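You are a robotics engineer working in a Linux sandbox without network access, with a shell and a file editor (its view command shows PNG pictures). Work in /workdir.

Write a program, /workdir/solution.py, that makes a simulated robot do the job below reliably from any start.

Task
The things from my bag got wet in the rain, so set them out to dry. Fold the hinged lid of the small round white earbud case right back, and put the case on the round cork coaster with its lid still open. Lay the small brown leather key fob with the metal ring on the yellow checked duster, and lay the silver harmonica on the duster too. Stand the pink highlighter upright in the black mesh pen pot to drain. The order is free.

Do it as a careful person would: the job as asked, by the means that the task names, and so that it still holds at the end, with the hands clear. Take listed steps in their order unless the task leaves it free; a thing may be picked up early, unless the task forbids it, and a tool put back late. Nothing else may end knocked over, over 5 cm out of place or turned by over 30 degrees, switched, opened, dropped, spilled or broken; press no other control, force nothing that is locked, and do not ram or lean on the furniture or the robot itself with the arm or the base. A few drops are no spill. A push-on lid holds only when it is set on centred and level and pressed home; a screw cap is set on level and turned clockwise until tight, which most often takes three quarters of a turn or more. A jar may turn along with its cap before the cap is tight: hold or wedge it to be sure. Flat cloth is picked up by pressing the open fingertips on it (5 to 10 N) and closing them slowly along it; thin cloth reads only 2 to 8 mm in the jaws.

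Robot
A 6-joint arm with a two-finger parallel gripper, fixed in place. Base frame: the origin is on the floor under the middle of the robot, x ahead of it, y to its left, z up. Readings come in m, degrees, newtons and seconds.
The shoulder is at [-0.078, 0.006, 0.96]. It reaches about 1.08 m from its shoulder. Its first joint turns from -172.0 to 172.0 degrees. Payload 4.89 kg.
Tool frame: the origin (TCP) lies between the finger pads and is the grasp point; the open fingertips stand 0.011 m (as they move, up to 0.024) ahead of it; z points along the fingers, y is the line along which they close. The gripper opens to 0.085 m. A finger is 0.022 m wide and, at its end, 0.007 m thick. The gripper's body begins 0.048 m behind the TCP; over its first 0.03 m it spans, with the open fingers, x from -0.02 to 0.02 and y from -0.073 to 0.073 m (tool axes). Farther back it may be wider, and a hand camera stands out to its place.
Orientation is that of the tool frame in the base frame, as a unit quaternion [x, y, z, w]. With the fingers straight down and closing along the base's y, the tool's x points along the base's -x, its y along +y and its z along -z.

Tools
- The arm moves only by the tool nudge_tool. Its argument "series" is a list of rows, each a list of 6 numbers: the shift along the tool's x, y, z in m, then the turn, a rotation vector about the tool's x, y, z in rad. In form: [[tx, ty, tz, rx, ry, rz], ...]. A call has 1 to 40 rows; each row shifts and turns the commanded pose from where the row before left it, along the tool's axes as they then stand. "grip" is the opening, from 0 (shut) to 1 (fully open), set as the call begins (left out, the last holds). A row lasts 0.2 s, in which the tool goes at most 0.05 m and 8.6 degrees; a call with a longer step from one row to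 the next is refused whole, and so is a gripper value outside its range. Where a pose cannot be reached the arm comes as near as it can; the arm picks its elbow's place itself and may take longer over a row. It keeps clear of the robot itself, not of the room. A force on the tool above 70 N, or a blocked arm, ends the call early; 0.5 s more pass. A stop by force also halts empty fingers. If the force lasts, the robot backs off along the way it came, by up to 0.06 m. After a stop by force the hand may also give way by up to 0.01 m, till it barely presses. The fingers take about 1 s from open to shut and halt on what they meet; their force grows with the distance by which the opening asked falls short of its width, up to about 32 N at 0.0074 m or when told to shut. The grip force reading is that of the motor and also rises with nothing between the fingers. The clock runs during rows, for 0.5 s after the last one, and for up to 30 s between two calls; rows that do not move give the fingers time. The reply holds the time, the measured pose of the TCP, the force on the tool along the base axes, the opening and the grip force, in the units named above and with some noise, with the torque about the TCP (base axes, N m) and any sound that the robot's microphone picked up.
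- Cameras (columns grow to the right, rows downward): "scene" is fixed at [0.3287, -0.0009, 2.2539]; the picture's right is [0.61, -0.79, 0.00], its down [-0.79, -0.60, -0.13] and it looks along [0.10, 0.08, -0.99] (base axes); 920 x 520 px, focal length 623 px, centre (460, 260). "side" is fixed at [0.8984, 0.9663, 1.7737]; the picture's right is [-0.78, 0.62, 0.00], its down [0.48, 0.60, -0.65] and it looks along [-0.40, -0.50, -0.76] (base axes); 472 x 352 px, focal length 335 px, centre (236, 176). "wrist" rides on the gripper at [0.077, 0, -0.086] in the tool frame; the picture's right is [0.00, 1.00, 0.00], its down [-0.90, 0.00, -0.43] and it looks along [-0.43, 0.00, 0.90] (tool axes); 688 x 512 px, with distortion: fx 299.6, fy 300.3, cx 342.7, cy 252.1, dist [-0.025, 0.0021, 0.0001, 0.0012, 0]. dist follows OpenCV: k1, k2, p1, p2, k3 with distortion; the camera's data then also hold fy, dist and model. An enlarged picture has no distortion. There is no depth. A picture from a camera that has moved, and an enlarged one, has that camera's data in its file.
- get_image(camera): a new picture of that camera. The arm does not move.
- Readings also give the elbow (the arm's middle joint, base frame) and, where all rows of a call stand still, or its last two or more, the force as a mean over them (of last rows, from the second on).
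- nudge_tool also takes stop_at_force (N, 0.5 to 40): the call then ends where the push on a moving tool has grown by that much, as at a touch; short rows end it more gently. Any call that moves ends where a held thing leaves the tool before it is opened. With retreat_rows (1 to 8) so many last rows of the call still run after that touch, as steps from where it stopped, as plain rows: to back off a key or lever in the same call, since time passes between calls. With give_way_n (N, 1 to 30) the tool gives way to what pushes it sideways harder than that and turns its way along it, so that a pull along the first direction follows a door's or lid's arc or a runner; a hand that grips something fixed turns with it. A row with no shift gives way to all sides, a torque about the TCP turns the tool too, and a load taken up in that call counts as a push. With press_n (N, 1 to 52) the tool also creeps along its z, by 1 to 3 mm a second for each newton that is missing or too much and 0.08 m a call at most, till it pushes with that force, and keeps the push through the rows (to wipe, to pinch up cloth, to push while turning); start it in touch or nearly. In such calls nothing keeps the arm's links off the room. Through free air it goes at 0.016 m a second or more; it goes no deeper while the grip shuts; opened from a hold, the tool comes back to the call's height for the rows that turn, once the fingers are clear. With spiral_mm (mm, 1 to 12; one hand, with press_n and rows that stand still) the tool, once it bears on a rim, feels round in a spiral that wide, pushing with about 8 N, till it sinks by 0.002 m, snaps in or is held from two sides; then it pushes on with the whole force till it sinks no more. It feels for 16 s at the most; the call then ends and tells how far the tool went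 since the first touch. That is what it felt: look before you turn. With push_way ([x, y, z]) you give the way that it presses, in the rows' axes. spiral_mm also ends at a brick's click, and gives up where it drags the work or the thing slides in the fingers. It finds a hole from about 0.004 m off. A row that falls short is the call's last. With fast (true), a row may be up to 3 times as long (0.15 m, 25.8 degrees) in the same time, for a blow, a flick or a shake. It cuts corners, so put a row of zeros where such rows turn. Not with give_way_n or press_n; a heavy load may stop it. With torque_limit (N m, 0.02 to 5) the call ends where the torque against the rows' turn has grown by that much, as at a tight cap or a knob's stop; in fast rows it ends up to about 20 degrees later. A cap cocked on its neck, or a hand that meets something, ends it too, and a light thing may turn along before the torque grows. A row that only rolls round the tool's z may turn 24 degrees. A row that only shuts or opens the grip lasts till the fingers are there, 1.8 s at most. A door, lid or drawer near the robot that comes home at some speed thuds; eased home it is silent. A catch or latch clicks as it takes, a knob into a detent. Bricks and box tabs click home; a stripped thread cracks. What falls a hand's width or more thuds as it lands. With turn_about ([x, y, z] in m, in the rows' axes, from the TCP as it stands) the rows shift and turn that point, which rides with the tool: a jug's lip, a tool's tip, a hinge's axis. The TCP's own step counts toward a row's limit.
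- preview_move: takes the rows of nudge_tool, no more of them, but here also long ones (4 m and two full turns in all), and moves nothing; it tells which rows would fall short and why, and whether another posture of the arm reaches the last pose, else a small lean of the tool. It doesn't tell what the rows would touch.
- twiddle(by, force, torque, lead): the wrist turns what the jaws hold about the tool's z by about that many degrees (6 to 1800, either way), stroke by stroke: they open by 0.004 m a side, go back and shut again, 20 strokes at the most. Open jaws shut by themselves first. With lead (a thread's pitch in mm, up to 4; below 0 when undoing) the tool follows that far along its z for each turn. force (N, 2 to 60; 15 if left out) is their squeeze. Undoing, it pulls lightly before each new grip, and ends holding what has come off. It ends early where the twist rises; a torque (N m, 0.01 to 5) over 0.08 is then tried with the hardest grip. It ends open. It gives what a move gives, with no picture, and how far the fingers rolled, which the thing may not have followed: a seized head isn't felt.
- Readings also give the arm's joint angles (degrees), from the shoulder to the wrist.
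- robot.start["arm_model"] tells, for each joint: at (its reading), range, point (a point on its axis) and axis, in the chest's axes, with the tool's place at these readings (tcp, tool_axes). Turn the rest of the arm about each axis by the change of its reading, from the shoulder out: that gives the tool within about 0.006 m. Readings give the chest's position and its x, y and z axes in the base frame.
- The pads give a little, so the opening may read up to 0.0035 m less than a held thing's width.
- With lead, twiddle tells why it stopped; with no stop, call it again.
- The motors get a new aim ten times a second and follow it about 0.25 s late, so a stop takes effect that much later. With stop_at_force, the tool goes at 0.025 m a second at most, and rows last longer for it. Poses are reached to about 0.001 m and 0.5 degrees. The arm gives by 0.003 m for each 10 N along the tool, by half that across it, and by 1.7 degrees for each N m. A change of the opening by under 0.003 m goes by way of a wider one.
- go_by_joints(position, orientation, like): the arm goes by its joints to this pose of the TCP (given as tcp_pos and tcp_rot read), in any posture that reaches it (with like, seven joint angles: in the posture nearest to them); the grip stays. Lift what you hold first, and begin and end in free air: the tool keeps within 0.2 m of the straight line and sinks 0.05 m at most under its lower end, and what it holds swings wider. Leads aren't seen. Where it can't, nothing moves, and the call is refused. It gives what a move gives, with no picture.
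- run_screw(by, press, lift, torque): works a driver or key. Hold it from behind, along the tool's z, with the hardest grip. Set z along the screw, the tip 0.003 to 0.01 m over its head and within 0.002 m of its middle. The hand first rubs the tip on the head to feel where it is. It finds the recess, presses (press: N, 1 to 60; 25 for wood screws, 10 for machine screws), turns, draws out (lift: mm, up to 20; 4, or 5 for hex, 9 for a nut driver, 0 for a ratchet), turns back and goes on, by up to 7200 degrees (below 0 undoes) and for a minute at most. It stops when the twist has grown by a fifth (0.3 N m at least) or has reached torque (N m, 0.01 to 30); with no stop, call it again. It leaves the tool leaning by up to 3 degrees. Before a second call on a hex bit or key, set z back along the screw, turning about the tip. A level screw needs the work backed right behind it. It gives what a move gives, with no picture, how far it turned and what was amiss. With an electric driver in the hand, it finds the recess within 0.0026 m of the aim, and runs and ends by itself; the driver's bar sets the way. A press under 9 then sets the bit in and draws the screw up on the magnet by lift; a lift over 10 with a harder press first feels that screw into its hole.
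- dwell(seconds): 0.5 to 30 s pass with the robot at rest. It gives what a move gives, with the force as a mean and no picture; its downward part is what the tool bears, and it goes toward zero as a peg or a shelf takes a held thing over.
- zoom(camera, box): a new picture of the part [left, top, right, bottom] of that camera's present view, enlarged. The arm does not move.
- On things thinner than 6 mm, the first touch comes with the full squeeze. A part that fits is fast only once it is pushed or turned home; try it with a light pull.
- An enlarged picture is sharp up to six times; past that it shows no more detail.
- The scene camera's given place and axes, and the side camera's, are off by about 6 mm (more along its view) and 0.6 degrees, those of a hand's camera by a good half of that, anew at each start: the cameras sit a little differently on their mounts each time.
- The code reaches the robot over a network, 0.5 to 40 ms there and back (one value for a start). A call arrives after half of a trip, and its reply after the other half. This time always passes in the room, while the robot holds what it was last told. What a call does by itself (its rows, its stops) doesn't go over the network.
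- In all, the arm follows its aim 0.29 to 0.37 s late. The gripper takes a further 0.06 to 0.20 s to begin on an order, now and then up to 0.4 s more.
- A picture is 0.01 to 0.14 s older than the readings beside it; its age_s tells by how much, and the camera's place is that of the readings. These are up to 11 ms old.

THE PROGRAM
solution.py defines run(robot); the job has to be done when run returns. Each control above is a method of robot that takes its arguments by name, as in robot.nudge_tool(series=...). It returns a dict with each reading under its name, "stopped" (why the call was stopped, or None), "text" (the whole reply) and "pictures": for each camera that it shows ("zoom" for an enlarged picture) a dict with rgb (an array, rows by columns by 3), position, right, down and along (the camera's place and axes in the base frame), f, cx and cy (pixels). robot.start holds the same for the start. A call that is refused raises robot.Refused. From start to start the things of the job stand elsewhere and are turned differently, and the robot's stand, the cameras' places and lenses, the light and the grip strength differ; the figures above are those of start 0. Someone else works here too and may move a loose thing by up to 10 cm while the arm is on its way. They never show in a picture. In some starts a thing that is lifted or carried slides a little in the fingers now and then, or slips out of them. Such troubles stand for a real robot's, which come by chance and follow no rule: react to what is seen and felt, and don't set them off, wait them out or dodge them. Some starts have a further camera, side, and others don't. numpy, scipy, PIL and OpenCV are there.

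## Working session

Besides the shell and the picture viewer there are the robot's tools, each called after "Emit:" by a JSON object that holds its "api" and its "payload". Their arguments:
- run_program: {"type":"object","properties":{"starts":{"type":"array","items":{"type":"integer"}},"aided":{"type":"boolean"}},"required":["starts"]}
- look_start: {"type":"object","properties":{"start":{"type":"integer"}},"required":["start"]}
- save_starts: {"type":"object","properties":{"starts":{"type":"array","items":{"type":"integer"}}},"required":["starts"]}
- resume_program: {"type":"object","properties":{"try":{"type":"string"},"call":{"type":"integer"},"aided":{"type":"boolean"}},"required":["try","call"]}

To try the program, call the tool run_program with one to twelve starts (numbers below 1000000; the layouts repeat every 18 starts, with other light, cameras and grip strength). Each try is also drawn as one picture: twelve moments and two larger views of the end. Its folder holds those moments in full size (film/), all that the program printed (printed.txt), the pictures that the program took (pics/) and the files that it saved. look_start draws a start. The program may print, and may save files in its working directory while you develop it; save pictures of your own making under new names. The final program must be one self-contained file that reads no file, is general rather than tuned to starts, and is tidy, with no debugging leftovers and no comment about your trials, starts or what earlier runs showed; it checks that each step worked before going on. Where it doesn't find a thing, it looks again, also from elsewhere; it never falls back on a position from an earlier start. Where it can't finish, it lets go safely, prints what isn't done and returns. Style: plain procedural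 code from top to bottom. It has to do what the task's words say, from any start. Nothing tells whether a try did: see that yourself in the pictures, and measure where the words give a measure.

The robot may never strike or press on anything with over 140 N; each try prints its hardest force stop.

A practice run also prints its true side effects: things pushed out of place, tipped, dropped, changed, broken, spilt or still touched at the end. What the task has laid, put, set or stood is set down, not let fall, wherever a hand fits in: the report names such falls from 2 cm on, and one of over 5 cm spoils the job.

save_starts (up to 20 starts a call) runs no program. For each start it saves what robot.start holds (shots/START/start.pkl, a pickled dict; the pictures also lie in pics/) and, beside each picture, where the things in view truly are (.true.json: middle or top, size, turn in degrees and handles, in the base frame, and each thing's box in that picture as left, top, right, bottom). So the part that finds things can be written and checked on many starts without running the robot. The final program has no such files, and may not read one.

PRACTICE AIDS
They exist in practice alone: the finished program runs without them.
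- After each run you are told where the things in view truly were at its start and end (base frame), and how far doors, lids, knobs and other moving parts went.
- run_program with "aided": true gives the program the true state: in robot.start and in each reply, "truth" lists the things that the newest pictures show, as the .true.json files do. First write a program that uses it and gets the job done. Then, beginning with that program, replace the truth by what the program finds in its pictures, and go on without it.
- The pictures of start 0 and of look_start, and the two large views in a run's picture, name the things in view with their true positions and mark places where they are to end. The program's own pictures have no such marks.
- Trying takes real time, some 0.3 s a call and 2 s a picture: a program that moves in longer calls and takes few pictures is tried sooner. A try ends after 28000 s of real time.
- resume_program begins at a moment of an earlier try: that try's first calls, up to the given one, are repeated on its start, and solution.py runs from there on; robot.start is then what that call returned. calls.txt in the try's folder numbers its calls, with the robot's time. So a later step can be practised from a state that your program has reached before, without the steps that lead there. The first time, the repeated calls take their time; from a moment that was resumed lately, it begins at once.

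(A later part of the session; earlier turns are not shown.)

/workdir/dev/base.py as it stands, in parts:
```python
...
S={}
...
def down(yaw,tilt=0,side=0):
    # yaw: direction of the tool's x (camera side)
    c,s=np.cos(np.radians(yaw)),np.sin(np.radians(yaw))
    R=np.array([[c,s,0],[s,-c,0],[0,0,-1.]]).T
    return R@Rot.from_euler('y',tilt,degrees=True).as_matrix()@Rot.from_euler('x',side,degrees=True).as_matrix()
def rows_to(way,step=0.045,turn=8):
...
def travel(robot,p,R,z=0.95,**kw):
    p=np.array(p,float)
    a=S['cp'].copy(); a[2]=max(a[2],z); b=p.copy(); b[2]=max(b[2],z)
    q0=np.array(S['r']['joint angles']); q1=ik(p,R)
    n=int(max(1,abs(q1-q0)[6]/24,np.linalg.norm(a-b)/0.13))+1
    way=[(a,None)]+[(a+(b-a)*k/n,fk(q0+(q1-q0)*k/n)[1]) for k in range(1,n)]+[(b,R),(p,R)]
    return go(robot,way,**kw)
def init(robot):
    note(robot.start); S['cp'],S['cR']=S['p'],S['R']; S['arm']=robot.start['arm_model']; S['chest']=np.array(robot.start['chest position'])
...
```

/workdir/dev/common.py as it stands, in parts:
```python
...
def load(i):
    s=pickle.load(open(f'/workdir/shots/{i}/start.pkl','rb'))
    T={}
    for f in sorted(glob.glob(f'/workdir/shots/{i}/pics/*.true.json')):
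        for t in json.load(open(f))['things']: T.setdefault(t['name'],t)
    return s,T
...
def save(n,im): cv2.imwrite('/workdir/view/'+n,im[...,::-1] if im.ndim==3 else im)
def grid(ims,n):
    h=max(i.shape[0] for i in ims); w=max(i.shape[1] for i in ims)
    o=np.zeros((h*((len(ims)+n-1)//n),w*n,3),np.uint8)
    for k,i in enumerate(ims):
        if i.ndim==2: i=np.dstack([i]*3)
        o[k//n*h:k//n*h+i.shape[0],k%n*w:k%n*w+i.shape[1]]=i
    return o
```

Emit:
{"api": "run_program", "payload": {"starts": [18,19,20,21,22,23,24,25,26], "aided": true}}

```text
start 18: the program ran to its end; ended at 67 s after 76 calls; force stops 0; side effects: none; picture: runs/004_start18/film.png
truly, at the start (base frame, m): earbud case lid middle [0.311, 0.912, 0.796], turned to 29.7 degrees (shut 0.0, open 105.0); earbud case middle [0.312, 0.918, 0.767], turned 174.0 degrees; coaster middle [0.347, 0.524, 0.753], turned -7.0 degrees; key fob middle [0.509, 0.813, 0.756], turned 179.0 degrees; duster middle [0.449, 0.275, 0.751], its own corners [[0.338, 0.155, 0.751], [0.553, 0.16, 0.753], [0.551, 0.379, 0.753], [0.336, 0.375, 0.752]], 100% lying open; harmonica middle [0.438, 0.471, 0.76], turned 83.0 degrees; highlighter middle [0.443, 0.632, 0.758], turned 84.0 degrees; pen pot middle [0.563, 0.548, 0.799], turned 53.0 degrees; main fader middle [0.628, 0.288, 0.802], slid to 0.0 (shut 0.0, open 0.06); left charger spring middle [0.645, 0.12, 0.771], slid to -0.0 (shut 0.0, open 0.004); right charger spring middle [0.645, 0.08, 0.771], slid to -0.0 (shut 0.0, open 0.004); aa battery middle [0.602, 0.2, 0.757], turned 70.0 degrees; crumpled paper middle [0.606, 0.037, 0.769], turned 0.0 degrees; aa battery middle [0.633, 0.188, 0.757], turned 95.0 degrees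; battery charger middle [0.67, 0.1, 0.763], turned -90.0 degrees; computer fader middle [0.628, 0.35, 0.802], slid to 0.0 (shut 0.0, open 0.06)
truly, at the end (base frame, m): earbud case lid middle [0.311, 0.912, 0.796], turned to 29.7 degrees (shut 0.0, open 105.0); earbud case middle [0.312, 0.918, 0.767], turned 174.0 degrees; coaster middle [0.347, 0.524, 0.753], turned -7.0 degrees; key fob middle [0.509, 0.813, 0.756], turned 179.0 degrees; duster middle [0.449, 0.275, 0.751], its own corners [[0.338, 0.155, 0.751], [0.553, 0.16, 0.753], [0.551, 0.379, 0.753], [0.336, 0.375, 0.752]], 100% lying open; harmonica middle [0.438, 0.471, 0.76], turned 83.0 degrees; highlighter middle [0.443, 0.632, 0.758], turned 84.0 degrees; pen pot middle [0.563, 0.548, 0.799], turned 53.0 degrees; remote info button middle [0.207, 0.908, 0.77], slid to -0.0 (shut 0.0, open 0.001); remote menu button middle [0.197, 0.9, 0.77], slid to -0.0 (shut 0.0, open 0.001); remote back button middle [0.187, 0.893, 0.77], slid to -0.0 (shut 0.0, open 0.001); remote right button middle [0.197, 0.922, 0.77], slid to -0.0 (shut 0.0, open 0.001); remote ok button middle [0.187, 0.915, 0.77], slid to -0.0 (shut 0.0, open 0.001); remote left button middle [0.177, 0.907, 0.77], slid to -0.0 (shut 0.0, open 0.001); remote volume up button middle [0.186, 0.936, 0.77], slid to -0.0 (shut 0.0, open 0.001); remote 0 button middle [0.176, 0.929, 0.77], slid to -0.0 (shut 0.0, open 0.001)
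truly, parts that move: earbud case lid turns from 0 (shut) to 105 (open) degrees: 29.7 at the start, 29.7 to 29.7 on the way, 29.7 at the end; main fader slides from 0 (shut) to 60 (open) mm: 0 at the start, 0 to 0 on the way, 0 at the end; left charger spring slides from 0 (shut) to 4 (open) mm: -0 at the start, -0 to -0 on the way, -0 at the end; right charger spring slides from 0 (shut) to 4 (open) mm: -0 at the start, -0 to -0 on the way, -0 at the end; computer fader slides from 0 (shut) to 60 (open) mm: 0 at the start, 0 to 0 on the way, 0 at the end; microphone fader slides from 0 (shut) to 60 (open) mm: 0 at the start, 0 to 0 on the way, 0 at the end; keyboard fader slides from 0 (shut) to 60 (open) mm: 0 at the start, 0 to 0 on the way, 0 at the end; microphone gain knob turns from -135 (shut) to 135 (open) degrees: -135 at the start, -135 to -135 on the way, -135 at the end
[-0.7 -0.3  0.2] [1.  0.9 0.7]

start 19: the program ran to its end; ended at 70 s after 76 calls; force stops 0; side effects: none; picture: runs/004_start19/film.png
truly, at the start (base frame, m): earbud case lid middle [0.192, 0.65, 0.796], turned to 29.7 degrees (shut 0.0, open 105.0); earbud case middle [0.197, 0.653, 0.767], turned 123.0 degrees; coaster middle [0.397, 0.353, 0.753], turned 73.0 degrees; key fob middle [0.496, 0.847, 0.756], turned -72.0 degrees; duster middle [0.449, 0.175, 0.751], its own corners [[0.338, 0.055, 0.751], [0.553, 0.06, 0.753], [0.551, 0.279, 0.753], [0.336, 0.275, 0.752]], 100% lying open; harmonica middle [0.652, 0.465, 0.76], turned 112.0 degrees; highlighter middle [0.394, 0.569, 0.758], turned -172.0 degrees; pen pot middle [0.543, 0.462, 0.799], turned 176.0 degrees; main fader middle [0.628, 0.188, 0.802], slid to 0.0 (shut 0.0, open 0.06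); computer fader middle [0.628, 0.25, 0.802], slid to 0.0 (shut 0.0, open 0.06); keyboard fader middle [0.628, 0.294, 0.802], slid to 0.0 (shut 0.0, open 0.06); microphone fader middle [0.628, 0.338, 0.802], slid to 0.0 (shut 0.0, open 0.06); aa battery middle [0.602, 0.1, 0.757], turned 70.0 degrees; aa battery middle [0.633, 0.088, 0.757], turned 95.0 degrees; computer gain knob middle [0.742, 0.25, 0.803], turned to -135.0 degrees (shut -135.0, open 135.0); keyboard gain knob middle [0.742, 0.294, 0.803], turned to -135.0 degrees (shut -135.0, open 135.0)
truly, at the end (base frame, m): earbud case lid middle [0.192, 0.65, 0.796], turned to 29.7 degrees (shut 0.0, open 105.0); earbud case middle [0.197, 0.653, 0.767], turned 123.0 degrees; coaster middle [0.397, 0.353, 0.753], turned 73.0 degrees; key fob middle [0.496, 0.847, 0.756], turned -72.0 degrees; duster middle [0.449, 0.175, 0.751], its own corners [[0.338, 0.055, 0.751], [0.553, 0.06, 0.753], [0.551, 0.279, 0.753], [0.336, 0.275, 0.752]], 100% lying open; harmonica middle [0.652, 0.465, 0.76], turned 112.0 degrees; highlighter middle [0.394, 0.569, 0.758], turned -172.0 degrees; pen pot middle [0.543, 0.462, 0.799], turned 176.0 degrees; C6 piano key middle [0.068, 0.809, 0.805], turned to -0.0 degrees (shut 0.0, open 3.0); B5 piano key middle [0.048, 0.8, 0.805], turned to -0.0 degrees (shut 0.0, open 3.0); A5 piano key middle [0.022, 0.8, 0.805], turned to -0.0 degrees (shut 0.0, open 3.0); A sharp 5 piano key middle [0.036, 0.828, 0.809], turned to -0.0 degrees (shut 0.0, open 3.0); remote back button middle [0.187, 0.793, 0.77], slid to -0.0 (shut 0.0, open 0.001); remote left button middle [0.177, 0.807, 0.77], slid to -0.0 (shut 0.0, open 0.001); remote menu button middle [0.197, 0.8, 0.77], slid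 to -0.0 (shut 0.0, open 0.001); G5 piano key middle [-0.003, 0.799, 0.805], turned to -0.0 degrees (shut 0.0, open 3.0)
truly, parts that move: earbud case lid turns from 0 (shut) to 105 (open) degrees: 29.7 at the start, 29.7 to 29.7 on the way, 29.7 at the end; main fader slides from 0 (shut) to 60 (open) mm: 0 at the start, 0 to 0 on the way, 0 at the end; computer fader slides from 0 (shut) to 60 (open) mm: 0 at the start, 0 to 0 on the way, 0 at the end; keyboard fader slides from 0 (shut) to 60 (open) mm: 0 at the start, 0 to 0 on the way, 0 at the end; microphone fader slides from 0 (shut) to 60 (open) mm: 0 at the start, 0 to 0 on the way, 0 at the end; computer gain knob turns from -135 (shut) to 135 (open) degrees: -135 at the start, -135 to -135 on the way, -135 at the end; keyboard gain knob turns from -135 (shut) to 135 (open) degrees: -135 at the start, -135 to -135 on the way, -135 at the end; microphone gain knob turns from -135 (shut) to 135 (open) degrees: -135 at the start, -135 to -135 on the way, -135 at the end
[-0.4 -0.   0.5] [0.6 1.  0.8]

start 20: the program ran to its end; ended at 66 s after 76 calls; force stops 0; side effects: none; picture: runs/004_start20/film.png
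truly, at the start (base frame, m): earbud case lid middle [0.34, 0.746, 0.796], turned to 29.7 degrees (shut 0.0, open 105.0); earbud case middle [0.336, 0.75, 0.767], turned -138.0 degrees; coaster middle [0.434, 0.468, 0.753], turned -151.0 degrees; key fob middle [0.411, 0.76, 0.756], turned 44.0 degrees; duster middle [0.499, 0.275, 0.751], its own corners [[0.388, 0.155, 0.751], [0.603, 0.16, 0.753], [0.601, 0.379, 0.753], [0.386, 0.375, 0.752]], 100% lying open; harmonica middle [0.705, 0.589, 0.76], turned 134.0 degrees; highlighter middle [0.508, 0.601, 0.758], turned 13.0 degrees; pen pot middle [0.572, 0.477, 0.799], turned -88.0 degrees; crumpled paper middle [0.656, 0.037, 0.769], turned 0.0 degrees; main fader middle [0.678, 0.288, 0.802], slid to 0.0 (shut 0.0, open 0.06); aa battery middle [0.652, 0.2, 0.757], turned 70.0 degrees; aa battery middle [0.683, 0.188, 0.757], turned 95.0 degrees; tumbler middle [0.68, -0.04, 0.796], turned 0.0 degrees; battery charger middle [0.72, 0.1, 0.763], turned -90.0 degrees; computer fader middle [0.678, 0.35, 0.802], slid to 0.0 (shut 0.0, open 0.06); keyboard fader middle [0.678, 0.394, 0.802], slid to 0.0 (shut 0.0, open 0.06)
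truly, at the end (base frame, m): earbud case lid middle [0.34, 0.746, 0.796], turned to 29.7 degrees (shut 0.0, open 105.0); earbud case middle [0.336, 0.75, 0.767], turned -138.0 degrees; coaster middle [0.434, 0.468, 0.753], turned -151.0 degrees; key fob middle [0.411, 0.76, 0.756], turned 44.0 degrees; duster middle [0.499, 0.275, 0.751], its own corners [[0.388, 0.155, 0.751], [0.603, 0.16, 0.753], [0.601, 0.379, 0.753], [0.386, 0.375, 0.752]], 100% lying open; harmonica middle [0.705, 0.589, 0.76], turned 134.0 degrees; highlighter middle [0.508, 0.601, 0.758], turned 13.0 degrees; pen pot middle [0.572, 0.477, 0.799], turned -88.0 degrees; remote back button middle [0.237, 0.893, 0.77], slid to -0.0 (shut 0.0, open 0.001); remote menu button middle [0.247, 0.9, 0.77], slid to -0.0 (shut 0.0, open 0.001); remote info button middle [0.257, 0.908, 0.77], slid to -0.0 (shut 0.0, open 0.001); remote left button middle [0.227, 0.907, 0.77], slid to -0.0 (shut 0.0, open 0.001); remote ok button middle [0.237, 0.915, 0.77], slid to -0.0 (shut 0.0, open 0.001); remote right button middle [0.247, 0.922, 0.77], slid to -0.0 (shut 0.0, open 0.001); desk mat middle [0.263, 0.891, 0.751], turned 0.0 degrees; remote volume down button middle [0.216, 0.921, 0.77], slid to -0.0 (shut 0.0, open 0.001)
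truly, parts that move: earbud case lid turns from 0 (shut) to 105 (open) degrees: 29.7 at the start, 29.7 to 29.7 on the way, 29.7 at the end; main fader slides from 0 (shut) to 60 (open) mm: 0 at the start, 0 to 0 on the way, 0 at the end; computer fader slides from 0 (shut) to 60 (open) mm: 0 at the start, 0 to 0 on the way, 0 at the end; keyboard fader slides from 0 (shut) to 60 (open) mm: 0 at the start, 0 to 0 on the way, 0 at the end; microphone fader slides from 0 (shut) to 60 (open) mm: 0 at the start, 0 to 0 on the way, 0 at the end; microphone gain knob turns from -135 (shut) to 135 (open) degrees: -135 at the start, -135 to -135 on the way, -135 at the end; keyboard gain knob turns from -135 (shut) to 135 (open) degrees: -135 at the start, -135 to -135 on the way, -135 at the end; computer gain knob turns from -135 (shut) to 135 (open) degrees: -135 at the start, -135 to -135 on the way, -135 at the end
[-0.1  0.2 -0. ] [0.6 0.6 0.6]

start 21: the program ran to its end; ended at 36 s after 76 calls; force stops 0; side effects: none; picture: runs/004_start21/film.png
truly, at the start (base frame, m): earbud case lid middle [0.201, 0.732, 0.796], turned to 29.7 degrees (shut 0.0, open 105.0); earbud case middle [0.197, 0.737, 0.767], turned -143.0 degrees; coaster middle [0.48, 0.508, 0.753], turned -91.0 degrees; key fob middle [0.343, 0.94, 0.756], turned 90.0 degrees; duster middle [0.499, 0.275, 0.751], its own corners [[0.388, 0.155, 0.751], [0.603, 0.16, 0.753], [0.601, 0.379, 0.753], [0.386, 0.375, 0.752]], 100% lying open; harmonica middle [0.767, 0.532, 0.76], turned -80.0 degrees; highlighter middle [0.49, 0.583, 0.758], turned 179.0 degrees; pen pot middle [0.623, 0.655, 0.799], turned 146.0 degrees; right arrow key middle [-0.132, 0.707, 0.777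], slid to -0.0 (shut 0.0, open 0.004); down arrow key middle [-0.151, 0.707, 0.777], slid to -0.0 (shut 0.0, open 0.004); left arrow key middle [-0.17, 0.706, 0.777], slid to -0.0 (shut 0.0, open 0.004); up arrow key middle [-0.152, 0.725, 0.778], slid to -0.0 (shut 0.0, open 0.004)
truly, at the end (base frame, m): earbud case lid middle [0.201, 0.732, 0.796], turned to 29.7 degrees (shut 0.0, open 105.0); earbud case middle [0.197, 0.737, 0.767], turned -143.0 degrees; coaster middle [0.48, 0.508, 0.753], turned -91.0 degrees; key fob middle [0.343, 0.94, 0.756], turned 90.0 degrees; duster middle [0.499, 0.275, 0.751], its own corners [[0.388, 0.155, 0.751], [0.603, 0.16, 0.753], [0.601, 0.379, 0.753], [0.386, 0.375, 0.752]], 100% lying open; harmonica middle [0.767, 0.532, 0.76], turned -80.0 degrees; highlighter middle [0.49, 0.583, 0.758], turned 179.0 degrees; pen pot middle [0.623, 0.655, 0.799], turned 146.0 degrees; G5 piano key middle [0.047, 0.899, 0.805], turned to -0.0 degrees (shut 0.0, open 3.0); F5 piano key middle [0.022, 0.897, 0.804], turned to -0.0 degrees (shut 0.0, open 3.0); A5 piano key middle [0.072, 0.9, 0.805], turned to -0.0 degrees (shut 0.0, open 3.0); E5 piano key middle [0.004, 0.898, 0.804], turned to -0.0 degrees (shut 0.0, open 3.0); B5 piano key middle [0.098, 0.9, 0.805], turned to -0.0 degrees (shut 0.0, open 3.0); G sharp 5 piano key middle [0.059, 0.927, 0.809], turned to -0.0 degrees (shut 0.0, open 3.0); F sharp 5 piano key middle [0.032, 0.926, 0.809], turned to -0.0 degrees (shut 0.0, open 3.0); A sharp 5 piano key middle [0.086, 0.928, 0.809], turned to -0.0 degrees (shut 0.0, open 3.0)
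truly, parts that move: earbud case lid turns from 0 (shut) to 105 (open) degrees: 29.7 at the start, 29.7 to 29.7 on the way, 29.7 at the end; right arrow key slides from 0 (shut) to 4 (open) mm: -0 at the start, -0 to -0 on the way, -0 at the end; down arrow key slides from 0 (shut) to 4 (open) mm: -0 at the start, -0 to -0 on the way, -0 at the end; left arrow key slides from 0 (shut) to 4 (open) mm: -0 at the start, -0 to -0 on the way, -0 at the end; up arrow key slides from 0 (shut) to 4 (open) mm: -0 at the start, -0 to -0 on the way, -0 at the end; G5 piano key turns from 0 (shut) to 3 (open) degrees: -0 at the start, -0 to -0 on the way, -0 at the end; A5 piano key turns from 0 (shut) to 3 (open) degrees: -0 at the start, -0 to -0 on the way, -0 at the end; F5 piano key turns from 0 (shut) to 3 (open) degrees: -0 at the start, -0 to -0 on the way, -0 at the end
[-427.7  268.1   12.7] [154.  168.1   8.7]

start 22: the program ran to its end; ended at 40 s after 76 calls; force stops 0; side effects: none; picture: runs/004_start22/film.png
truly, at the start (base frame, m): earbud case lid middle [0.148, 0.791, 0.796], turned to 29.7 degrees (shut 0.0, open 105.0); earbud case middle [0.154, 0.789, 0.767], turned 74.0 degrees; coaster middle [0.351, 0.476, 0.753], turned 159.0 degrees; key fob middle [0.315, 0.77, 0.756], turned -139.0 degrees; duster middle [0.449, 0.275, 0.751], its own corners [[0.338, 0.155, 0.751], [0.553, 0.16, 0.753], [0.551, 0.379, 0.753], [0.336, 0.375, 0.752]], 100% lying open; harmonica middle [0.56, 0.631, 0.76], turned 10.0 degrees; highlighter middle [0.441, 0.635, 0.758], turned -101.0 degrees; pen pot middle [0.68, 0.583, 0.799], turned 65.0 degrees; right arrow key middle [-0.182, 0.707, 0.777], slid to -0.0 (shut 0.0, open 0.004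); down arrow key middle [-0.201, 0.707, 0.777], slid to -0.0 (shut 0.0, open 0.004); up arrow key middle [-0.202, 0.725, 0.778], slid to -0.0 (shut 0.0, open 0.004); left arrow key middle [-0.22, 0.706, 0.777], slid to -0.0 (shut 0.0, open 0.004); PgDn key middle [-0.183, 0.763, 0.781], slid to -0.0 (shut 0.0, open 0.004); right Ctrl key middle [-0.246, 0.706, 0.777], slid to -0.0 (shut 0.0, open 0.004); End key middle [-0.202, 0.763, 0.781], slid to -0.0 (shut 0.0, open 0.004); PgUp key middle [-0.184, 0.782, 0.783], slid to -0.0 (shut 0.0, open 0.004)
truly, at the end (base frame, m): earbud case lid middle [0.148, 0.791, 0.796], turned to 29.7 degrees (shut 0.0, open 105.0); earbud case middle [0.154, 0.789, 0.767], turned 74.0 degrees; coaster middle [0.351, 0.476, 0.753], turned 159.0 degrees; key fob middle [0.315, 0.77, 0.756], turned -139.0 degrees; duster middle [0.449, 0.275, 0.751], its own corners [[0.338, 0.155, 0.751], [0.553, 0.16, 0.753], [0.551, 0.379, 0.753], [0.336, 0.375, 0.752]], 100% lying open; harmonica middle [0.56, 0.631, 0.76], turned 10.0 degrees; highlighter middle [0.441, 0.635, 0.758], turned -101.0 degrees; pen pot middle [0.68, 0.583, 0.799], turned 65.0 degrees; A5 piano key middle [0.022, 0.9, 0.805], turned to -0.0 degrees (shut 0.0, open 3.0); G5 piano key middle [-0.003, 0.899, 0.805], turned to -0.0 degrees (shut 0.0, open 3.0); B5 piano key middle [0.048, 0.9, 0.805], turned to -0.0 degrees (shut 0.0, open 3.0); F5 piano key middle [-0.028, 0.897, 0.804], turned to -0.0 degrees (shut 0.0, open 3.0); G sharp 5 piano key middle [0.009, 0.927, 0.809], turned to -0.0 degrees (shut 0.0, open 3.0); E5 piano key middle [-0.046, 0.898, 0.804], turned to -0.0 degrees (shut 0.0, open 3.0); A sharp 5 piano key middle [0.036, 0.928, 0.809],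 turned to -0.0 degrees (shut 0.0, open 3.0); F sharp 5 piano key middle [-0.018, 0.926, 0.809], turned to -0.0 degrees (shut 0.0, open 3.0)
truly, parts that move: earbud case lid turns from 0 (shut) to 105 (open) degrees: 29.7 at the start, 29.7 to 29.7 on the way, 29.7 at the end; right arrow key slides from 0 (shut) to 4 (open) mm: -0 at the start, -0 to -0 on the way, -0 at the end; down arrow key slides from 0 (shut) to 4 (open) mm: -0 at the start, -0 to -0 on the way, -0 at the end; up arrow key slides from 0 (shut) to 4 (open) mm: -0 at the start, -0 to -0 on the way, -0 at the end; left arrow key slides from 0 (shut) to 4 (open) mm: -0 at the start, -0 to -0 on the way, -0 at the end; PgDn key slides from 0 (shut) to 4 (open) mm: -0 at the start, -0 to -0 on the way, -0 at the end; right Ctrl key slides from 0 (shut) to 4 (open) mm: -0 at the start, -0 to -0 on the way, -0 at the end; End key slides from 0 (shut) to 4 (open) mm: -0 at the start, -0 to -0 on the way, -0 at the end
[-408.5  256.5   17.5] [148.7 166.9   6.2]

start 23: the program crashed; ended at 34 s after 61 calls; force stops 0; side effects: none; picture: runs/004_start23/film.png
truly, at the start (base frame, m): earbud case lid middle [0.256, 0.778, 0.796], turned to 29.7 degrees (shut 0.0, open 105.0); earbud case middle [0.252, 0.783, 0.767], turned -141.0 degrees; coaster middle [0.407, 0.521, 0.753], turned 0.0 degrees; key fob middle [0.174, 0.75, 0.756], turned -178.0 degrees; duster middle [0.449, 0.275, 0.751], its own corners [[0.338, 0.155, 0.751], [0.553, 0.16, 0.753], [0.551, 0.379, 0.753], [0.336, 0.375, 0.752]], 100% lying open; harmonica middle [0.655, 0.537, 0.76], turned 112.0 degrees; highlighter middle [0.483, 0.642, 0.758], turned -164.0 degrees; pen pot middle [0.513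, 0.506, 0.799], turned -178.0 degrees
truly, at the end (base frame, m): earbud case lid middle [0.256, 0.778, 0.796], turned to 29.7 degrees (shut 0.0, open 105.0); earbud case middle [0.252, 0.783, 0.767], turned -141.0 degrees; coaster middle [0.407, 0.521, 0.753], turned 0.0 degrees; key fob middle [0.174, 0.75, 0.756], turned -178.0 degrees; duster middle [0.449, 0.275, 0.751], its own corners [[0.338, 0.155, 0.751], [0.553, 0.16, 0.753], [0.551, 0.379, 0.753], [0.336, 0.375, 0.752]], 100% lying open; harmonica middle [0.655, 0.537, 0.76], turned 112.0 degrees; highlighter middle [0.483, 0.642, 0.758], turned -164.0 degrees; pen pot middle [0.513, 0.506, 0.799], turned -178.0 degrees; C6 piano key middle [0.068, 0.909, 0.805], turned to -0.0 degrees (shut 0.0, open 3.0); B5 piano key middle [0.048, 0.9, 0.805], turned to -0.0 degrees (shut 0.0, open 3.0); A sharp 5 piano key middle [0.036, 0.928, 0.809], turned to -0.0 degrees (shut 0.0, open 3.0); desk mat middle [0.213, 0.891, 0.751], turned 0.0 degrees; A5 piano key middle [0.022, 0.9, 0.805], turned to -0.0 degrees (shut 0.0, open 3.0); remote control middle [0.174, 0.932, 0.761], turned 36.0 degrees; G sharp 5 piano key middle [0.009, 0.927, 0.809], turned to -0.0 degrees (shut 0.0, open 3.0); G5 piano key middle [-0.003, 0.899, 0.805], turned to -0.0 degrees (shut 0.0, open 3.0)
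truly, parts that move: earbud case lid turns from 0 (shut) to 105 (open) degrees: 29.7 at the start, 29.7 to 29.7 on the way, 29.7 at the end; C6 piano key turns from 0 (shut) to 3 (open) degrees: -0 at the start, -0 to -0 on the way, -0 at the end; remote back button slides from 0 (shut) to 1 (open) mm: -0 at the start, -0 to -0 on the way, -0 at the end; remote menu button slides from 0 (shut) to 1 (open) mm: -0 at the start, -0 to -0 on the way, -0 at the end; remote left button slides from 0 (shut) to 1 (open) mm: -0 at the start, -0 to -0 on the way, -0 at the end; remote info button slides from 0 (shut) to 1 (open) mm: -0 at the start, -0 to -0 on the way, -0 at the end; B5 piano key turns from 0 (shut) to 3 (open) degrees: -0 at the start, -0 to -0 on the way, -0 at the end; remote ok button slides from 0 (shut) to 1 (open) mm: -0 at the start, -0 to -0 on the way, -0 at the end
Traceback (most recent call last):
  File "solution.py", line 111, in run
    if n!='duster': keep('zoom '+n,robot.zoom(camera='wrist',box=[int(x-h),int(y-h),int(x+h),int(y+h)]))
                                   ~~~~~~~~~~^^^^^^^^^^^^^^^^^^^^^^^^^^^^^^^^^^^^^^^^^^^^^^^^^^^^^^^^^^
Refused: -179 is not a number from 0 to 512

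start 24: the program ran to its end; ended at 67 s after 76 calls; force stops 0; side effects: none; picture: runs/004_start24/film.png
truly, at the start (base frame, m): earbud case lid middle [0.303, 0.755, 0.796], turned to 29.7 degrees (shut 0.0, open 105.0); earbud case middle [0.308, 0.752, 0.767], turned 65.0 degrees; coaster middle [0.41, 0.527, 0.753], turned 117.0 degrees; key fob middle [0.491, 0.916, 0.756], turned -32.0 degrees; duster middle [0.449, 0.275, 0.751], its own corners [[0.338, 0.155, 0.751], [0.553, 0.16, 0.753], [0.551, 0.379, 0.753], [0.336, 0.375, 0.752]], 100% lying open; harmonica middle [0.54, 0.66, 0.76], turned 0.0 degrees; highlighter middle [0.4, 0.63, 0.758], turned 0.0 degrees; pen pot middle [0.624, 0.572, 0.799], turned 167.0 degrees; computer fader middle [0.628, 0.35, 0.802], slid to 0.0 (shut 0.0, open 0.06); main fader middle [0.628, 0.288, 0.802], slid to 0.0 (shut 0.0, open 0.06); keyboard fader middle [0.628, 0.394, 0.802], slid to 0.0 (shut 0.0, open 0.06); microphone fader middle [0.628, 0.438, 0.802], slid to 0.0 (shut 0.0, open 0.06)
truly, at the end (base frame, m): earbud case lid middle [0.303, 0.755, 0.796], turned to 29.7 degrees (shut 0.0, open 105.0); earbud case middle [0.308, 0.752, 0.767], turned 65.0 degrees; coaster middle [0.41, 0.527, 0.753], turned 117.0 degrees; key fob middle [0.491, 0.916, 0.756], turned -32.0 degrees; duster middle [0.449, 0.275, 0.751], its own corners [[0.338, 0.155, 0.751], [0.553, 0.16, 0.753], [0.551, 0.379, 0.753], [0.336, 0.375, 0.752]], 100% lying open; harmonica middle [0.54, 0.66, 0.76], turned 0.0 degrees; highlighter middle [0.4, 0.63, 0.758], turned 0.0 degrees; pen pot middle [0.624, 0.572, 0.799], turned 167.0 degrees; remote menu button middle [0.197, 0.9, 0.77], slid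 to -0.0 (shut 0.0, open 0.001); remote back button middle [0.187, 0.893, 0.77], slid to -0.0 (shut 0.0, open 0.001); remote info button middle [0.207, 0.908, 0.77], slid to -0.0 (shut 0.0, open 0.001); remote ok button middle [0.187, 0.915, 0.77], slid to -0.0 (shut 0.0, open 0.001); remote left button middle [0.177, 0.907, 0.77], slid to -0.0 (shut 0.0, open 0.001); remote right button middle [0.197, 0.922, 0.77], slid to -0.0 (shut 0.0, open 0.001); desk mat middle [0.213, 0.891, 0.751], turned 0.0 degrees; left mouse button middle [0.384, 0.91, 0.774], slid to -0.0 (shut 0.0, open 0.001)
truly, parts that move: earbud case lid turns from 0 (shut) to 105 (open) degrees: 29.7 at the start, 29.7 to 29.7 on the way, 29.7 at the end; computer fader slides from 0 (shut) to 60 (open) mm: 0 at the start, 0 to 0 on the way, 0 at the end; main fader slides from 0 (shut) to 60 (open) mm: 0 at the start, 0 to 0 on the way, 0 at the end; keyboard fader slides from 0 (shut) to 60 (open) mm: 0 at the start, 0 to 0 on the way, 0 at the end; microphone fader slides from 0 (shut) to 60 (open) mm: 0 at the start, 0 to 0 on the way, 0 at the end; microphone gain knob turns from -135 (shut) to 135 (open) degrees: -135 at the start, -135 to -135 on the way, -135 at the end; keyboard gain knob turns from -135 (shut) to 135 (open) degrees: -135 at the start, -135 to -135 on the way, -135 at the end; computer gain knob turns from -135 (shut) to 135 (open) degrees: -135 at the start, -135 to -135 on the way, -135 at the end
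[-1.   0.3  0.2] [1.3 0.9 1. ]

start 25: the program ran to its end; ended at 68 s after 76 calls; force stops 0; side effects: none; picture: runs/004_start25/film.png
truly, at the start (base frame, m): earbud case lid middle [0.332, 0.757, 0.796], turned to 29.7 degrees (shut 0.0, open 105.0); earbud case middle [0.326, 0.756, 0.767], turned -84.0 degrees; coaster middle [0.471, 0.402, 0.753], turned 98.0 degrees; key fob middle [0.498, 0.831, 0.756], turned -47.0 degrees; duster middle [0.449, 0.225, 0.751], its own corners [[0.338, 0.105, 0.751], [0.553, 0.11, 0.753], [0.551, 0.329, 0.753], [0.336, 0.325, 0.752]], 100% lying open; harmonica middle [0.541, 0.542, 0.76], turned 52.0 degrees; highlighter middle [0.452, 0.595, 0.758], turned -109.0 degrees; pen pot middle [0.683, 0.511, 0.799], turned -74.0 degrees; computer fader middle [0.628, 0.3, 0.802], slid to 0.0 (shut 0.0, open 0.06); keyboard fader middle [0.628, 0.344, 0.802], slid to 0.0 (shut 0.0, open 0.06); microphone fader middle [0.628, 0.388, 0.802], slid to 0.0 (shut 0.0, open 0.06); main fader middle [0.628, 0.238, 0.802], slid to 0.0 (shut 0.0, open 0.06)
truly, at the end (base frame, m): earbud case lid middle [0.332, 0.757, 0.796], turned to 29.7 degrees (shut 0.0, open 105.0); earbud case middle [0.326, 0.756, 0.767], turned -84.0 degrees; coaster middle [0.471, 0.402, 0.753], turned 98.0 degrees; key fob middle [0.498, 0.831, 0.756], turned -47.0 degrees; duster middle [0.449, 0.225, 0.751], its own corners [[0.338, 0.105, 0.751], [0.553, 0.11, 0.753], [0.551, 0.329, 0.753], [0.336, 0.325, 0.752]], 100% lying open; harmonica middle [0.541, 0.542, 0.76], turned 52.0 degrees; highlighter middle [0.452, 0.595, 0.758], turned -109.0 degrees; pen pot middle [0.683, 0.511, 0.799], turned -74.0 degrees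; left mouse button middle [0.384, 0.86, 0.774], slid to -0.0 (shut 0.0, open 0.001); mouse wheel middle [0.396, 0.866, 0.778], turned to 0.0 degrees (shut -3600.0, open 3600.0); remote info button middle [0.207, 0.858, 0.77], slid to -0.0 (shut 0.0, open 0.001); remote menu button middle [0.197, 0.85, 0.77], slid to -0.0 (shut 0.0, open 0.001); remote back button middle [0.187, 0.843, 0.77], slid to -0.0 (shut 0.0, open 0.001); right mouse button middle [0.41, 0.863, 0.774], slid to -0.0 (shut 0.0, open 0.001); computer mouse middle [0.4, 0.84, 0.772], turned 8.0 degrees; remote right button middle [0.197, 0.872, 0.77], slid to -0.0 (shut 0.0, open 0.001)
truly, parts that move: earbud case lid turns from 0 (shut) to 105 (open) degrees: 29.7 at the start, 29.7 to 29.7 on the way, 29.7 at the end; computer fader slides from 0 (shut) to 60 (open) mm: 0 at the start, 0 to 0 on the way, 0 at the end; keyboard fader slides from 0 (shut) to 60 (open) mm: 0 at the start, 0 to 0 on the way, 0 at the end; microphone fader slides from 0 (shut) to 60 (open) mm: 0 at the start, 0 to 0 on the way, 0 at the end; main fader slides from 0 (shut) to 60 (open) mm: 0 at the start, 0 to 0 on the way, 0 at the end; right charger spring slides from 0 (shut) to 4 (open) mm: -0 at the start, -0 to -0 on the way, -0 at the end; left charger spring slides from 0 (shut) to 4 (open) mm: -0 at the start, -0 to -0 on the way, -0 at the end; microphone gain knob turns from -135 (shut) to 135 (open) degrees: -135 at the start, -135 to -135 on the way, -135 at the end
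[ 0.7  0.5 -0.3] [0.6 0.8 0.6]

start 26: the program ran to its end; ended at 38 s after 76 calls; force stops 0; side effects: none; picture: runs/004_start26/film.png
truly, at the start (base frame, m): earbud case lid middle [0.283, 0.933, 0.796], turned to 29.7 degrees (shut 0.0, open 105.0); earbud case middle [0.281, 0.927, 0.767], turned -23.0 degrees; coaster middle [0.417, 0.523, 0.753], turned 61.0 degrees; key fob middle [0.495, 0.905, 0.756], turned -89.0 degrees; duster middle [0.449, 0.275, 0.751], its own corners [[0.338, 0.155, 0.751], [0.553, 0.16, 0.753], [0.551, 0.379, 0.753], [0.336, 0.375, 0.752]], 100% lying open; harmonica middle [0.574, 0.631, 0.76], turned -9.0 degrees; highlighter middle [0.412, 0.629, 0.758], turned -3.0 degrees; pen pot middle [0.54, 0.5, 0.799], turned 0.0 degrees
truly, at the end (base frame, m): earbud case lid middle [0.283, 0.933, 0.796], turned to 29.7 degrees (shut 0.0, open 105.0); earbud case middle [0.281, 0.927, 0.767], turned -23.0 degrees; coaster middle [0.417, 0.523, 0.753], turned 61.0 degrees; key fob middle [0.495, 0.905, 0.756], turned -89.0 degrees; duster middle [0.449, 0.275, 0.751], its own corners [[0.338, 0.155, 0.751], [0.553, 0.16, 0.753], [0.551, 0.379, 0.753], [0.336, 0.375, 0.752]], 100% lying open; harmonica middle [0.574, 0.631, 0.76], turned -9.0 degrees; highlighter middle [0.412, 0.629, 0.758], turned -3.0 degrees; pen pot middle [0.54, 0.5, 0.799], turned 0.0 degrees; B5 piano key middle [0.048, 0.9, 0.805], turned to -0.0 degrees (shut 0.0, open 3.0); C6 piano key middle [0.068, 0.909, 0.805], turned to -0.0 degrees (shut 0.0, open 3.0); A5 piano key middle [0.022, 0.9, 0.805], turned to -0.0 degrees (shut 0.0, open 3.0); A sharp 5 piano key middle [0.036, 0.928, 0.809], turned to -0.0 degrees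 (shut 0.0, open 3.0); G5 piano key middle [-0.003, 0.899, 0.805], turned to -0.0 degrees (shut 0.0, open 3.0); G sharp 5 piano key middle [0.009, 0.927, 0.809], turned to -0.0 degrees (shut 0.0, open 3.0); F5 piano key middle [-0.028, 0.897, 0.804], turned to -0.0 degrees (shut 0.0, open 3.0); F sharp 5 piano key middle [-0.018, 0.926, 0.809], turned to -0.0 degrees (shut 0.0, open 3.0)
truly, parts that move: earbud case lid turns from 0 (shut) to 105 (open) degrees: 29.7 at the start, 29.7 to 29.7 on the way, 29.7 at the end; B5 piano key turns from 0 (shut) to 3 (open) degrees: -0 at the start, -0 to -0 on the way, -0 at the end; C6 piano key turns from 0 (shut) to 3 (open) degrees: -0 at the start, -0 to -0 on the way, -0 at the end; A5 piano key turns from 0 (shut) to 3 (open) degrees: -0 at the start, -0 to -0 on the way, -0 at the end; A sharp 5 piano key turns from 0 (shut) to 3 (open) degrees: -0 at the start, -0 to -0 on the way, -0 at the end; G sharp 5 piano key turns from 0 (shut) to 3 (open) degrees: -0 at the start, -0 to -0 on the way, -0 at the end; G5 piano key turns from 0 (shut) to 3 (open) degrees: -0 at the start, -0 to -0 on the way, -0 at the end; F sharp 5 piano key turns from 0 (shut) to 3 (open) degrees: -0 at the start, -0 to -0 on the way, -0 at the end
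[-373.   245.7   19.9] [ 93.1 178.   12.1]
```

```bash
cd /workdir; cd dev; python3 -c "
from common import *
for s in (21,22,26,18):
    D=pickle.load(open(f'../runs/004_start{s}/data.pkl','rb'))
    print(s,json.load(open(f'../runs/004_start{s}/pics/000_wrist.json'))['position'],D[0]['tcp'],D[-1]['tcp'])
"; ls ../runs/004*/pics/000_side.png; du -sh ../runs; df -h . | tail -1
```

```text
21 [-0.1011, 0.4887, 1.2236] [0.0614 0.3933 1.1512] [0.048  0.8235 1.0755]
22 [-0.1568, 0.582, 1.1717] [0.0774 0.3955 1.1502] [0.0112 0.8204 1.0742]
26 [-0.0517, 0.5231, 1.2479] [0.1267 0.3928 1.1585] [0.0685 0.8166 1.0827]
18 [0.4657, 0.14, 1.1862] [ 0.4998 -0.1021  1.1495] [0.2487 0.8722 1.0764]
../runs/004_start18/pics/000_side.png
../runs/004_start19/pics/000_side.png
../runs/004_start20/pics/000_side.png
../runs/004_start21/pics/000_side.png
../runs/004_start22/pics/000_side.png
../runs/004_start23/pics/000_side.png
../runs/004_start24/pics/000_side.png
../runs/004_start25/pics/000_side.png
../runs/004_start26/pics/000_side.png
486M	../runs
/dev/vda        252G  1.9G   80G   3% /
```

```bash
cd /workdir; cp solution.py dev/collect_old.py; cat dev/base.py - > solution.py <<'E'
def run(robot):
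    init(robot); f=open('log.txt','w')
    r=travel(robot,[0.5,-0.1,1.15],down(180),z=1.15,quiet=True); print(r['text'],file=f)
    S['cp'],S['cR']=S['p'],S['R']
    for q in ([0.2,0.3,1.15],[0.2,0.3,0.9],[0.25,0.25,1.05],[0.3,0.3,1.05],[0.35,0.3,1.05],[0.5,0.3,1.05],[0.45,0.15,0.8],[0.38,0.12,0.8],[0.495,0.905,0.78]):
        r=robot.preview_move(series=rows_to([(q,down(200))],step=2,turn=200)); S['cp'],S['cR']=S['p'],S['R']
        print(q,r['text'],list(r),file=f)
    f.close()
E
```

```text
(no output)
```

Emit:
{"api": "run_program", "payload": {"starts": [26], "aided": true}}

```text
start 26: the program ran to its end; ended at 2 s after 10 calls; force stops 0; side effects: none; picture: runs/005_start26/film.png
truly, at the start (base frame, m): earbud case lid middle [0.283, 0.933, 0.796], turned to 29.7 degrees (shut 0.0, open 105.0); earbud case middle [0.281, 0.927, 0.767], turned -23.0 degrees; coaster middle [0.417, 0.523, 0.753], turned 61.0 degrees; key fob middle [0.495, 0.905, 0.756], turned -89.0 degrees; duster middle [0.449, 0.275, 0.751], its own corners [[0.338, 0.155, 0.751], [0.553, 0.16, 0.753], [0.551, 0.379, 0.753], [0.336, 0.375, 0.752]], 100% lying open; harmonica middle [0.574, 0.631, 0.76], turned -9.0 degrees; highlighter middle [0.412, 0.629, 0.758], turned -3.0 degrees; pen pot middle [0.54, 0.5, 0.799], turned 0.0 degrees
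truly, at the end (base frame, m): earbud case lid middle [0.283, 0.933, 0.796], turned to 29.7 degrees (shut 0.0, open 105.0); earbud case middle [0.281, 0.927, 0.767], turned -23.0 degrees; coaster middle [0.417, 0.523, 0.753], turned 61.0 degrees; key fob middle [0.495, 0.905, 0.756], turned -89.0 degrees; duster middle [0.449, 0.275, 0.751], its own corners [[0.338, 0.155, 0.751], [0.553, 0.16, 0.753], [0.551, 0.379, 0.753], [0.336, 0.375, 0.752]], 100% lying open; harmonica middle [0.574, 0.631, 0.76], turned -9.0 degrees; highlighter middle [0.412, 0.629, 0.758], turned -3.0 degrees; pen pot middle [0.54, 0.5, 0.799], turned 0.0 degrees
truly, parts that move: earbud case lid turns from 0 (shut) to 105 (open) degrees: 29.7 at the start, 29.7 to 29.7 on the way, 29.7 at the end
```

```bash
cd /workdir; cat runs/005*/log.txt
```

```text
t: 1.9
tcp_pos: [0.1267, 0.3928, 1.1585]
tcp_rot: [0.0, 1.0, 0.001, -0.001]
wrist_force: [0.2, -0.2, 0.8]
torque: [0.02, 0.04, 0.02]
width: 0.0853
finger_force: 0.0
joint angles: [60.6, -15.9, 0.0, 101.3, 85.4, 89.9, 60.6]
elbow: [-0.0024, -0.1013, 1.3673]
out of reach, approached as far as the arm can: row 6 (row 6: the arm would meet the robot's body; short by 0.021 m and 0.0 degrees)
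joints allow a turn about the tool's z of: [110.0, -230.0]
chest position: [0.0001, -0.0001, 0.9599]
chest axes: [[1.0, 0.0, 0.0], [0.0, 1.0, 0.0], [0.0, 0.0, 1.0]]
[0.2, 0.3, 1.15] would fall short: row 1 (row 1: the arm would meet the robot's body; short by 0.119 m and 20.0 degrees; no clear posture reaches the last pose from here; it does with the tool turned by [-14.0, 6.0, 0.0] degrees about the base axes) ['stopped', 'text', 'would fall short', 'truth', 'pictures']
[0.2, 0.3, 0.9] would fall short: row 1 (row 1: the arm would meet the robot's body; short by 0.284 m and 20.0 degrees; another posture of the arm reaches the last pose) ['stopped', 'text', 'would fall short', 'truth', 'pictures']
[0.25, 0.25, 1.05] would fall short: row 1 (row 1: the arm would meet the robot's body; short by 0.217 m and 20.0 degrees; another posture of the arm reaches the last pose) ['stopped', 'text', 'would fall short', 'truth', 'pictures']
[0.3, 0.3, 1.05] would fall short: row 1 (row 1: the arm would meet the robot's body; short by 0.224 m and 20.0 degrees; another posture of the arm reaches the last pose) ['stopped', 'text', 'would fall short', 'truth', 'pictures']
[0.35, 0.3, 1.05] would fall short: row 1 (row 1: the arm would meet the robot's body; short by 0.265 m and 20.0 degrees; another posture of the arm reaches the last pose) ['stopped', 'text', 'would fall short', 'truth', 'pictures']
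[0.5, 0.3, 1.05] would fall short: row 1 (row 1: the arm would meet the robot's body; short by 0.399 m and 21.0 degrees; another posture of the arm reaches the last pose) ['stopped', 'text', 'would fall short', 'truth', 'pictures']
[0.45, 0.15, 0.8] would fall short: row 1 (row 1: the arm would meet the robot's body; short by 0.54 m and 20.0 degrees; another posture of the arm reaches the last pose) ['stopped', 'text', 'would fall short', 'truth', 'pictures']
[0.38, 0.12, 0.8] would fall short: row 1 (row 1: the arm would meet the robot's body; short by 0.516 m and 20.0 degrees; another posture of the arm reaches the last pose) ['stopped', 'text', 'would fall short', 'truth', 'pictures']
[0.495, 0.905, 0.78] would fall short: row 1 (row 1: joint 3 at its end (1 is at the shoulder); short by 0.097 m and 2.0 degrees; no clear posture reaches the last pose from here) ['stopped', 'text', 'would fall short', 'truth', 'pictures']
```

```bash
cd /workdir; mkdir -p data; for s in 18 19 20 24 25; do cp runs/004_start$s/data.pkl data/$s.pkl; done; rm -rf runs/004*/pics runs/004*/data.pkl; cd dev; cat >> common.py <<'E'
def data(s):
    D=pickle.load(open(f'/workdir/data/{s}.pkl','rb')); T={}
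    for d in D:
        d['rgb']=cv2.imdecode(d['rgb'],1)
        for t in d['truth']: T[t['name']]=t
    return D,T
def sets(): return sorted(int(f.split('/')[-1][:-4]) for f in glob.glob('/workdir/data/*.pkl'))
E
cat > cal.py <<'E'
from common import *
import time,itertools
from scipy.optimize import least_squares
from scipy.spatial.transform import Rotation as Rot
def rays(p,uv):
    K=np.array([[p['f'],0,p['cx']-.5],[0,p.get('fy',p['f']),p['cy']-.5],[0,0,1]])
    n=cv2.undistortPoints(np.float64(uv).reshape(-1,1,2),K,p.get('dist')).reshape(-1,2)
    d=np.c_[n,np.ones(len(n))]; return d/np.linalg.norm(d,axis=1)[:,None]
def calibrate(V):
    sift=cv2.SIFT_create(1500,contrastThreshold=0.02,enable_precise_upscale=True)
    F=[]
    for p in V:
        m=np.zeros(p['rgb'].shape[:2],np.uint8); m[:290]=1; m[:440,250:440]=1
        k,d=sift.detectAndCompute(cv2.cvtColor(p['rgb'],cv2.COLOR_RGB2GRAY),m)
        F.append((rays(p,[a.pt for a in k]),d))
    I=[];Dr=[]
    for i,j in itertools.combinations(range(len(V)),2):
        for a,b in cv2.BFMatcher().knnMatch(F[i][1],F[j][1],k=2):
            if a.distance<.7*b.distance: I.append((i,j)); Dr.append((F[i][0][a.queryIdx],F[j][0][a.trainIdx]))
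    I=np.array(I);Dr=np.array(Dr)
    A=np.array([np.c_[p['right'],p['down'],p['along']] for p in V]); P=np.array([p['position'] for p in V])
    def meet(x):
        o=(P+A@x[:3])[I]; d=np.einsum('nkij,nkj->nki',(A@Rot.from_rotvec(x[3:6]).as_matrix())[I],Dr)
        b=o[:,1]-o[:,0]; n=np.cross(d[:,0],d[:,1]); 
        e=(b*n).sum(1)/np.sqrt((np.cross(b[:,None],d)**2).sum((1,2)))
        t=(np.cross(b,d[:,1])*n).sum(1)/(n*n).sum(1)
        return e*300,o[:,0]+t[:,None]*d[:,0]
    x=np.zeros(6); sig=np.array([.004]*3+[.006]*3)
    for fs in (2,.25):
        r=least_squares(lambda x:np.r_[meet(x)[0],x/sig*.25],x,loss='cauchy',f_scale=fs,x_scale=sig); x=r.x
    e,X=meet(x)
    z=X[:,2]; h,b=np.histogram(z,np.arange(.6,.9,.001)); k=np.argmax(np.convolve(h,np.ones(5),'same'))
    print(len(e),(abs(e)<.5).mean().round(2),np.median(abs(e)).round(2),(x[:3]*1000).round(1),np.degrees(x[3:]).round(2),np.median(z[abs(z-b[k])<.005]).round(4))
    return x
if __name__=='__main__':
  for s in sets():
    D,T=data(s); print(s)
    t=time.time()
    calibrate([d for d in D if d['tag']=='cal'])
    calibrate([d for d in D if d['tag'] in('cal','full coaster','full key fob')])
    x=calibrate([d for d in D if d['tag'][:3] in('cal','ful')])
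    W=[d for d in D if d['tag'][:3] in('cal','ful')]
    print('   ',np.std([d['R'].T@(d['position']-d['tcp']) for d in W],0).round(5),np.mean([d['R'].T@(d['position']-d['tcp']) for d in W],0).round(4),np.mean([d['R'].T@d['along'] for d in W],0).round(4))
E
python3 cal.py; python3 -c "
from common import *
D,T=data(24)
save('a.jpg',np.vstack([grid([cv2.resize(d['rgb'],(380,283),interpolation=cv2.INTER_AREA) for d in D if d['tag'][:3]=='ful'][4::3],5),grid([cv2.resize(d['rgb'],(380,380),interpolation=cv2.INTER_AREA) for d in D if d['tag'][:3]=='zoo'][0::3],5)]));print([d['rgb'].shape for d in D][-3:])"
```

```text
18
1049 0.63 0.23 [ 3.1  0.6 -0.2] [ 0.37 -0.05  0.1 ] 0.7506
5170 0.69 0.19 [3.  0.5 1.4] [ 0.28 -0.05  0.13] 0.7532
29431 0.69 0.19 [2.7 0.4 1.5] [ 0.28 -0.02  0.14] 0.7531
    [0.0003  0.00023 0.00019] [ 0.0771 -0.0006 -0.086 ] [-0.4298 -0.0011  0.9029]
19
1288 0.7 0.16 [  1.  -22.2 -72.2] [ 0.18  0.09 -0.15] 0.6192
5754 0.7 0.21 [ 0.4 -0.7  0.3] [ 0.14  0.1  -0.12] 0.7547
24998 0.68 0.21 [ 0.4 -0.7  0.2] [ 0.15  0.09 -0.15] 0.7534
    [0.00025 0.00023 0.00017] [ 0.0774 -0.0002 -0.0859] [-4.299e-01  1.000e-04  9.029e-01]
20
879 0.63 0.22 [ 1.1 -1.3 -3.6] [-0.06  0.18 -0.06] 0.7546
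4419 0.68 0.2 [ 0.7 -1.2 -3.5] [-0.05  0.24 -0.06] 0.7532
25194 0.65 0.21 [ 0.6 -1.6 -3.5] [-0.08  0.25 -0.03] 0.7528
    [0.00024 0.00025 0.00014] [ 0.0764  0.0004 -0.086 ] [-4.297e-01 -5.000e-04  9.030e-01]
24
803 0.61 0.23 [ 1.2 -0.5 -3.4] [ 0.13  0.01 -0.32] 0.7487
4481 0.64 0.21 [ 1.2  0.1 -1.4] [ 0.13  0.02 -0.32] 0.7534
24739 0.67 0.2 [ 1.   0.4 -1.1] [ 0.18  0.04 -0.34] 0.7531
    [0.00034 0.00023 0.00017] [ 0.0772 -0.0006 -0.086 ] [-4.313e-01 -5.000e-04  9.022e-01]
25
1015 0.68 0.17 [ -3.3  -3.8 -11. ] [-0.08  0.54  0.16] 0.7221
5082 0.65 0.21 [-3.3 -0.5  1. ] [-0.11  0.59  0.09] 0.7543
26161 0.66 0.2 [-3.  -0.4  1. ] [-0.09  0.56  0.07] 0.7538
    [0.00022 0.00029 0.0002 ] [ 0.0762  0.     -0.086 ] [-4.302e-01  7.000e-04  9.027e-01]
[(510, 688, 3), (512, 688, 3), (510, 688, 3)]
```

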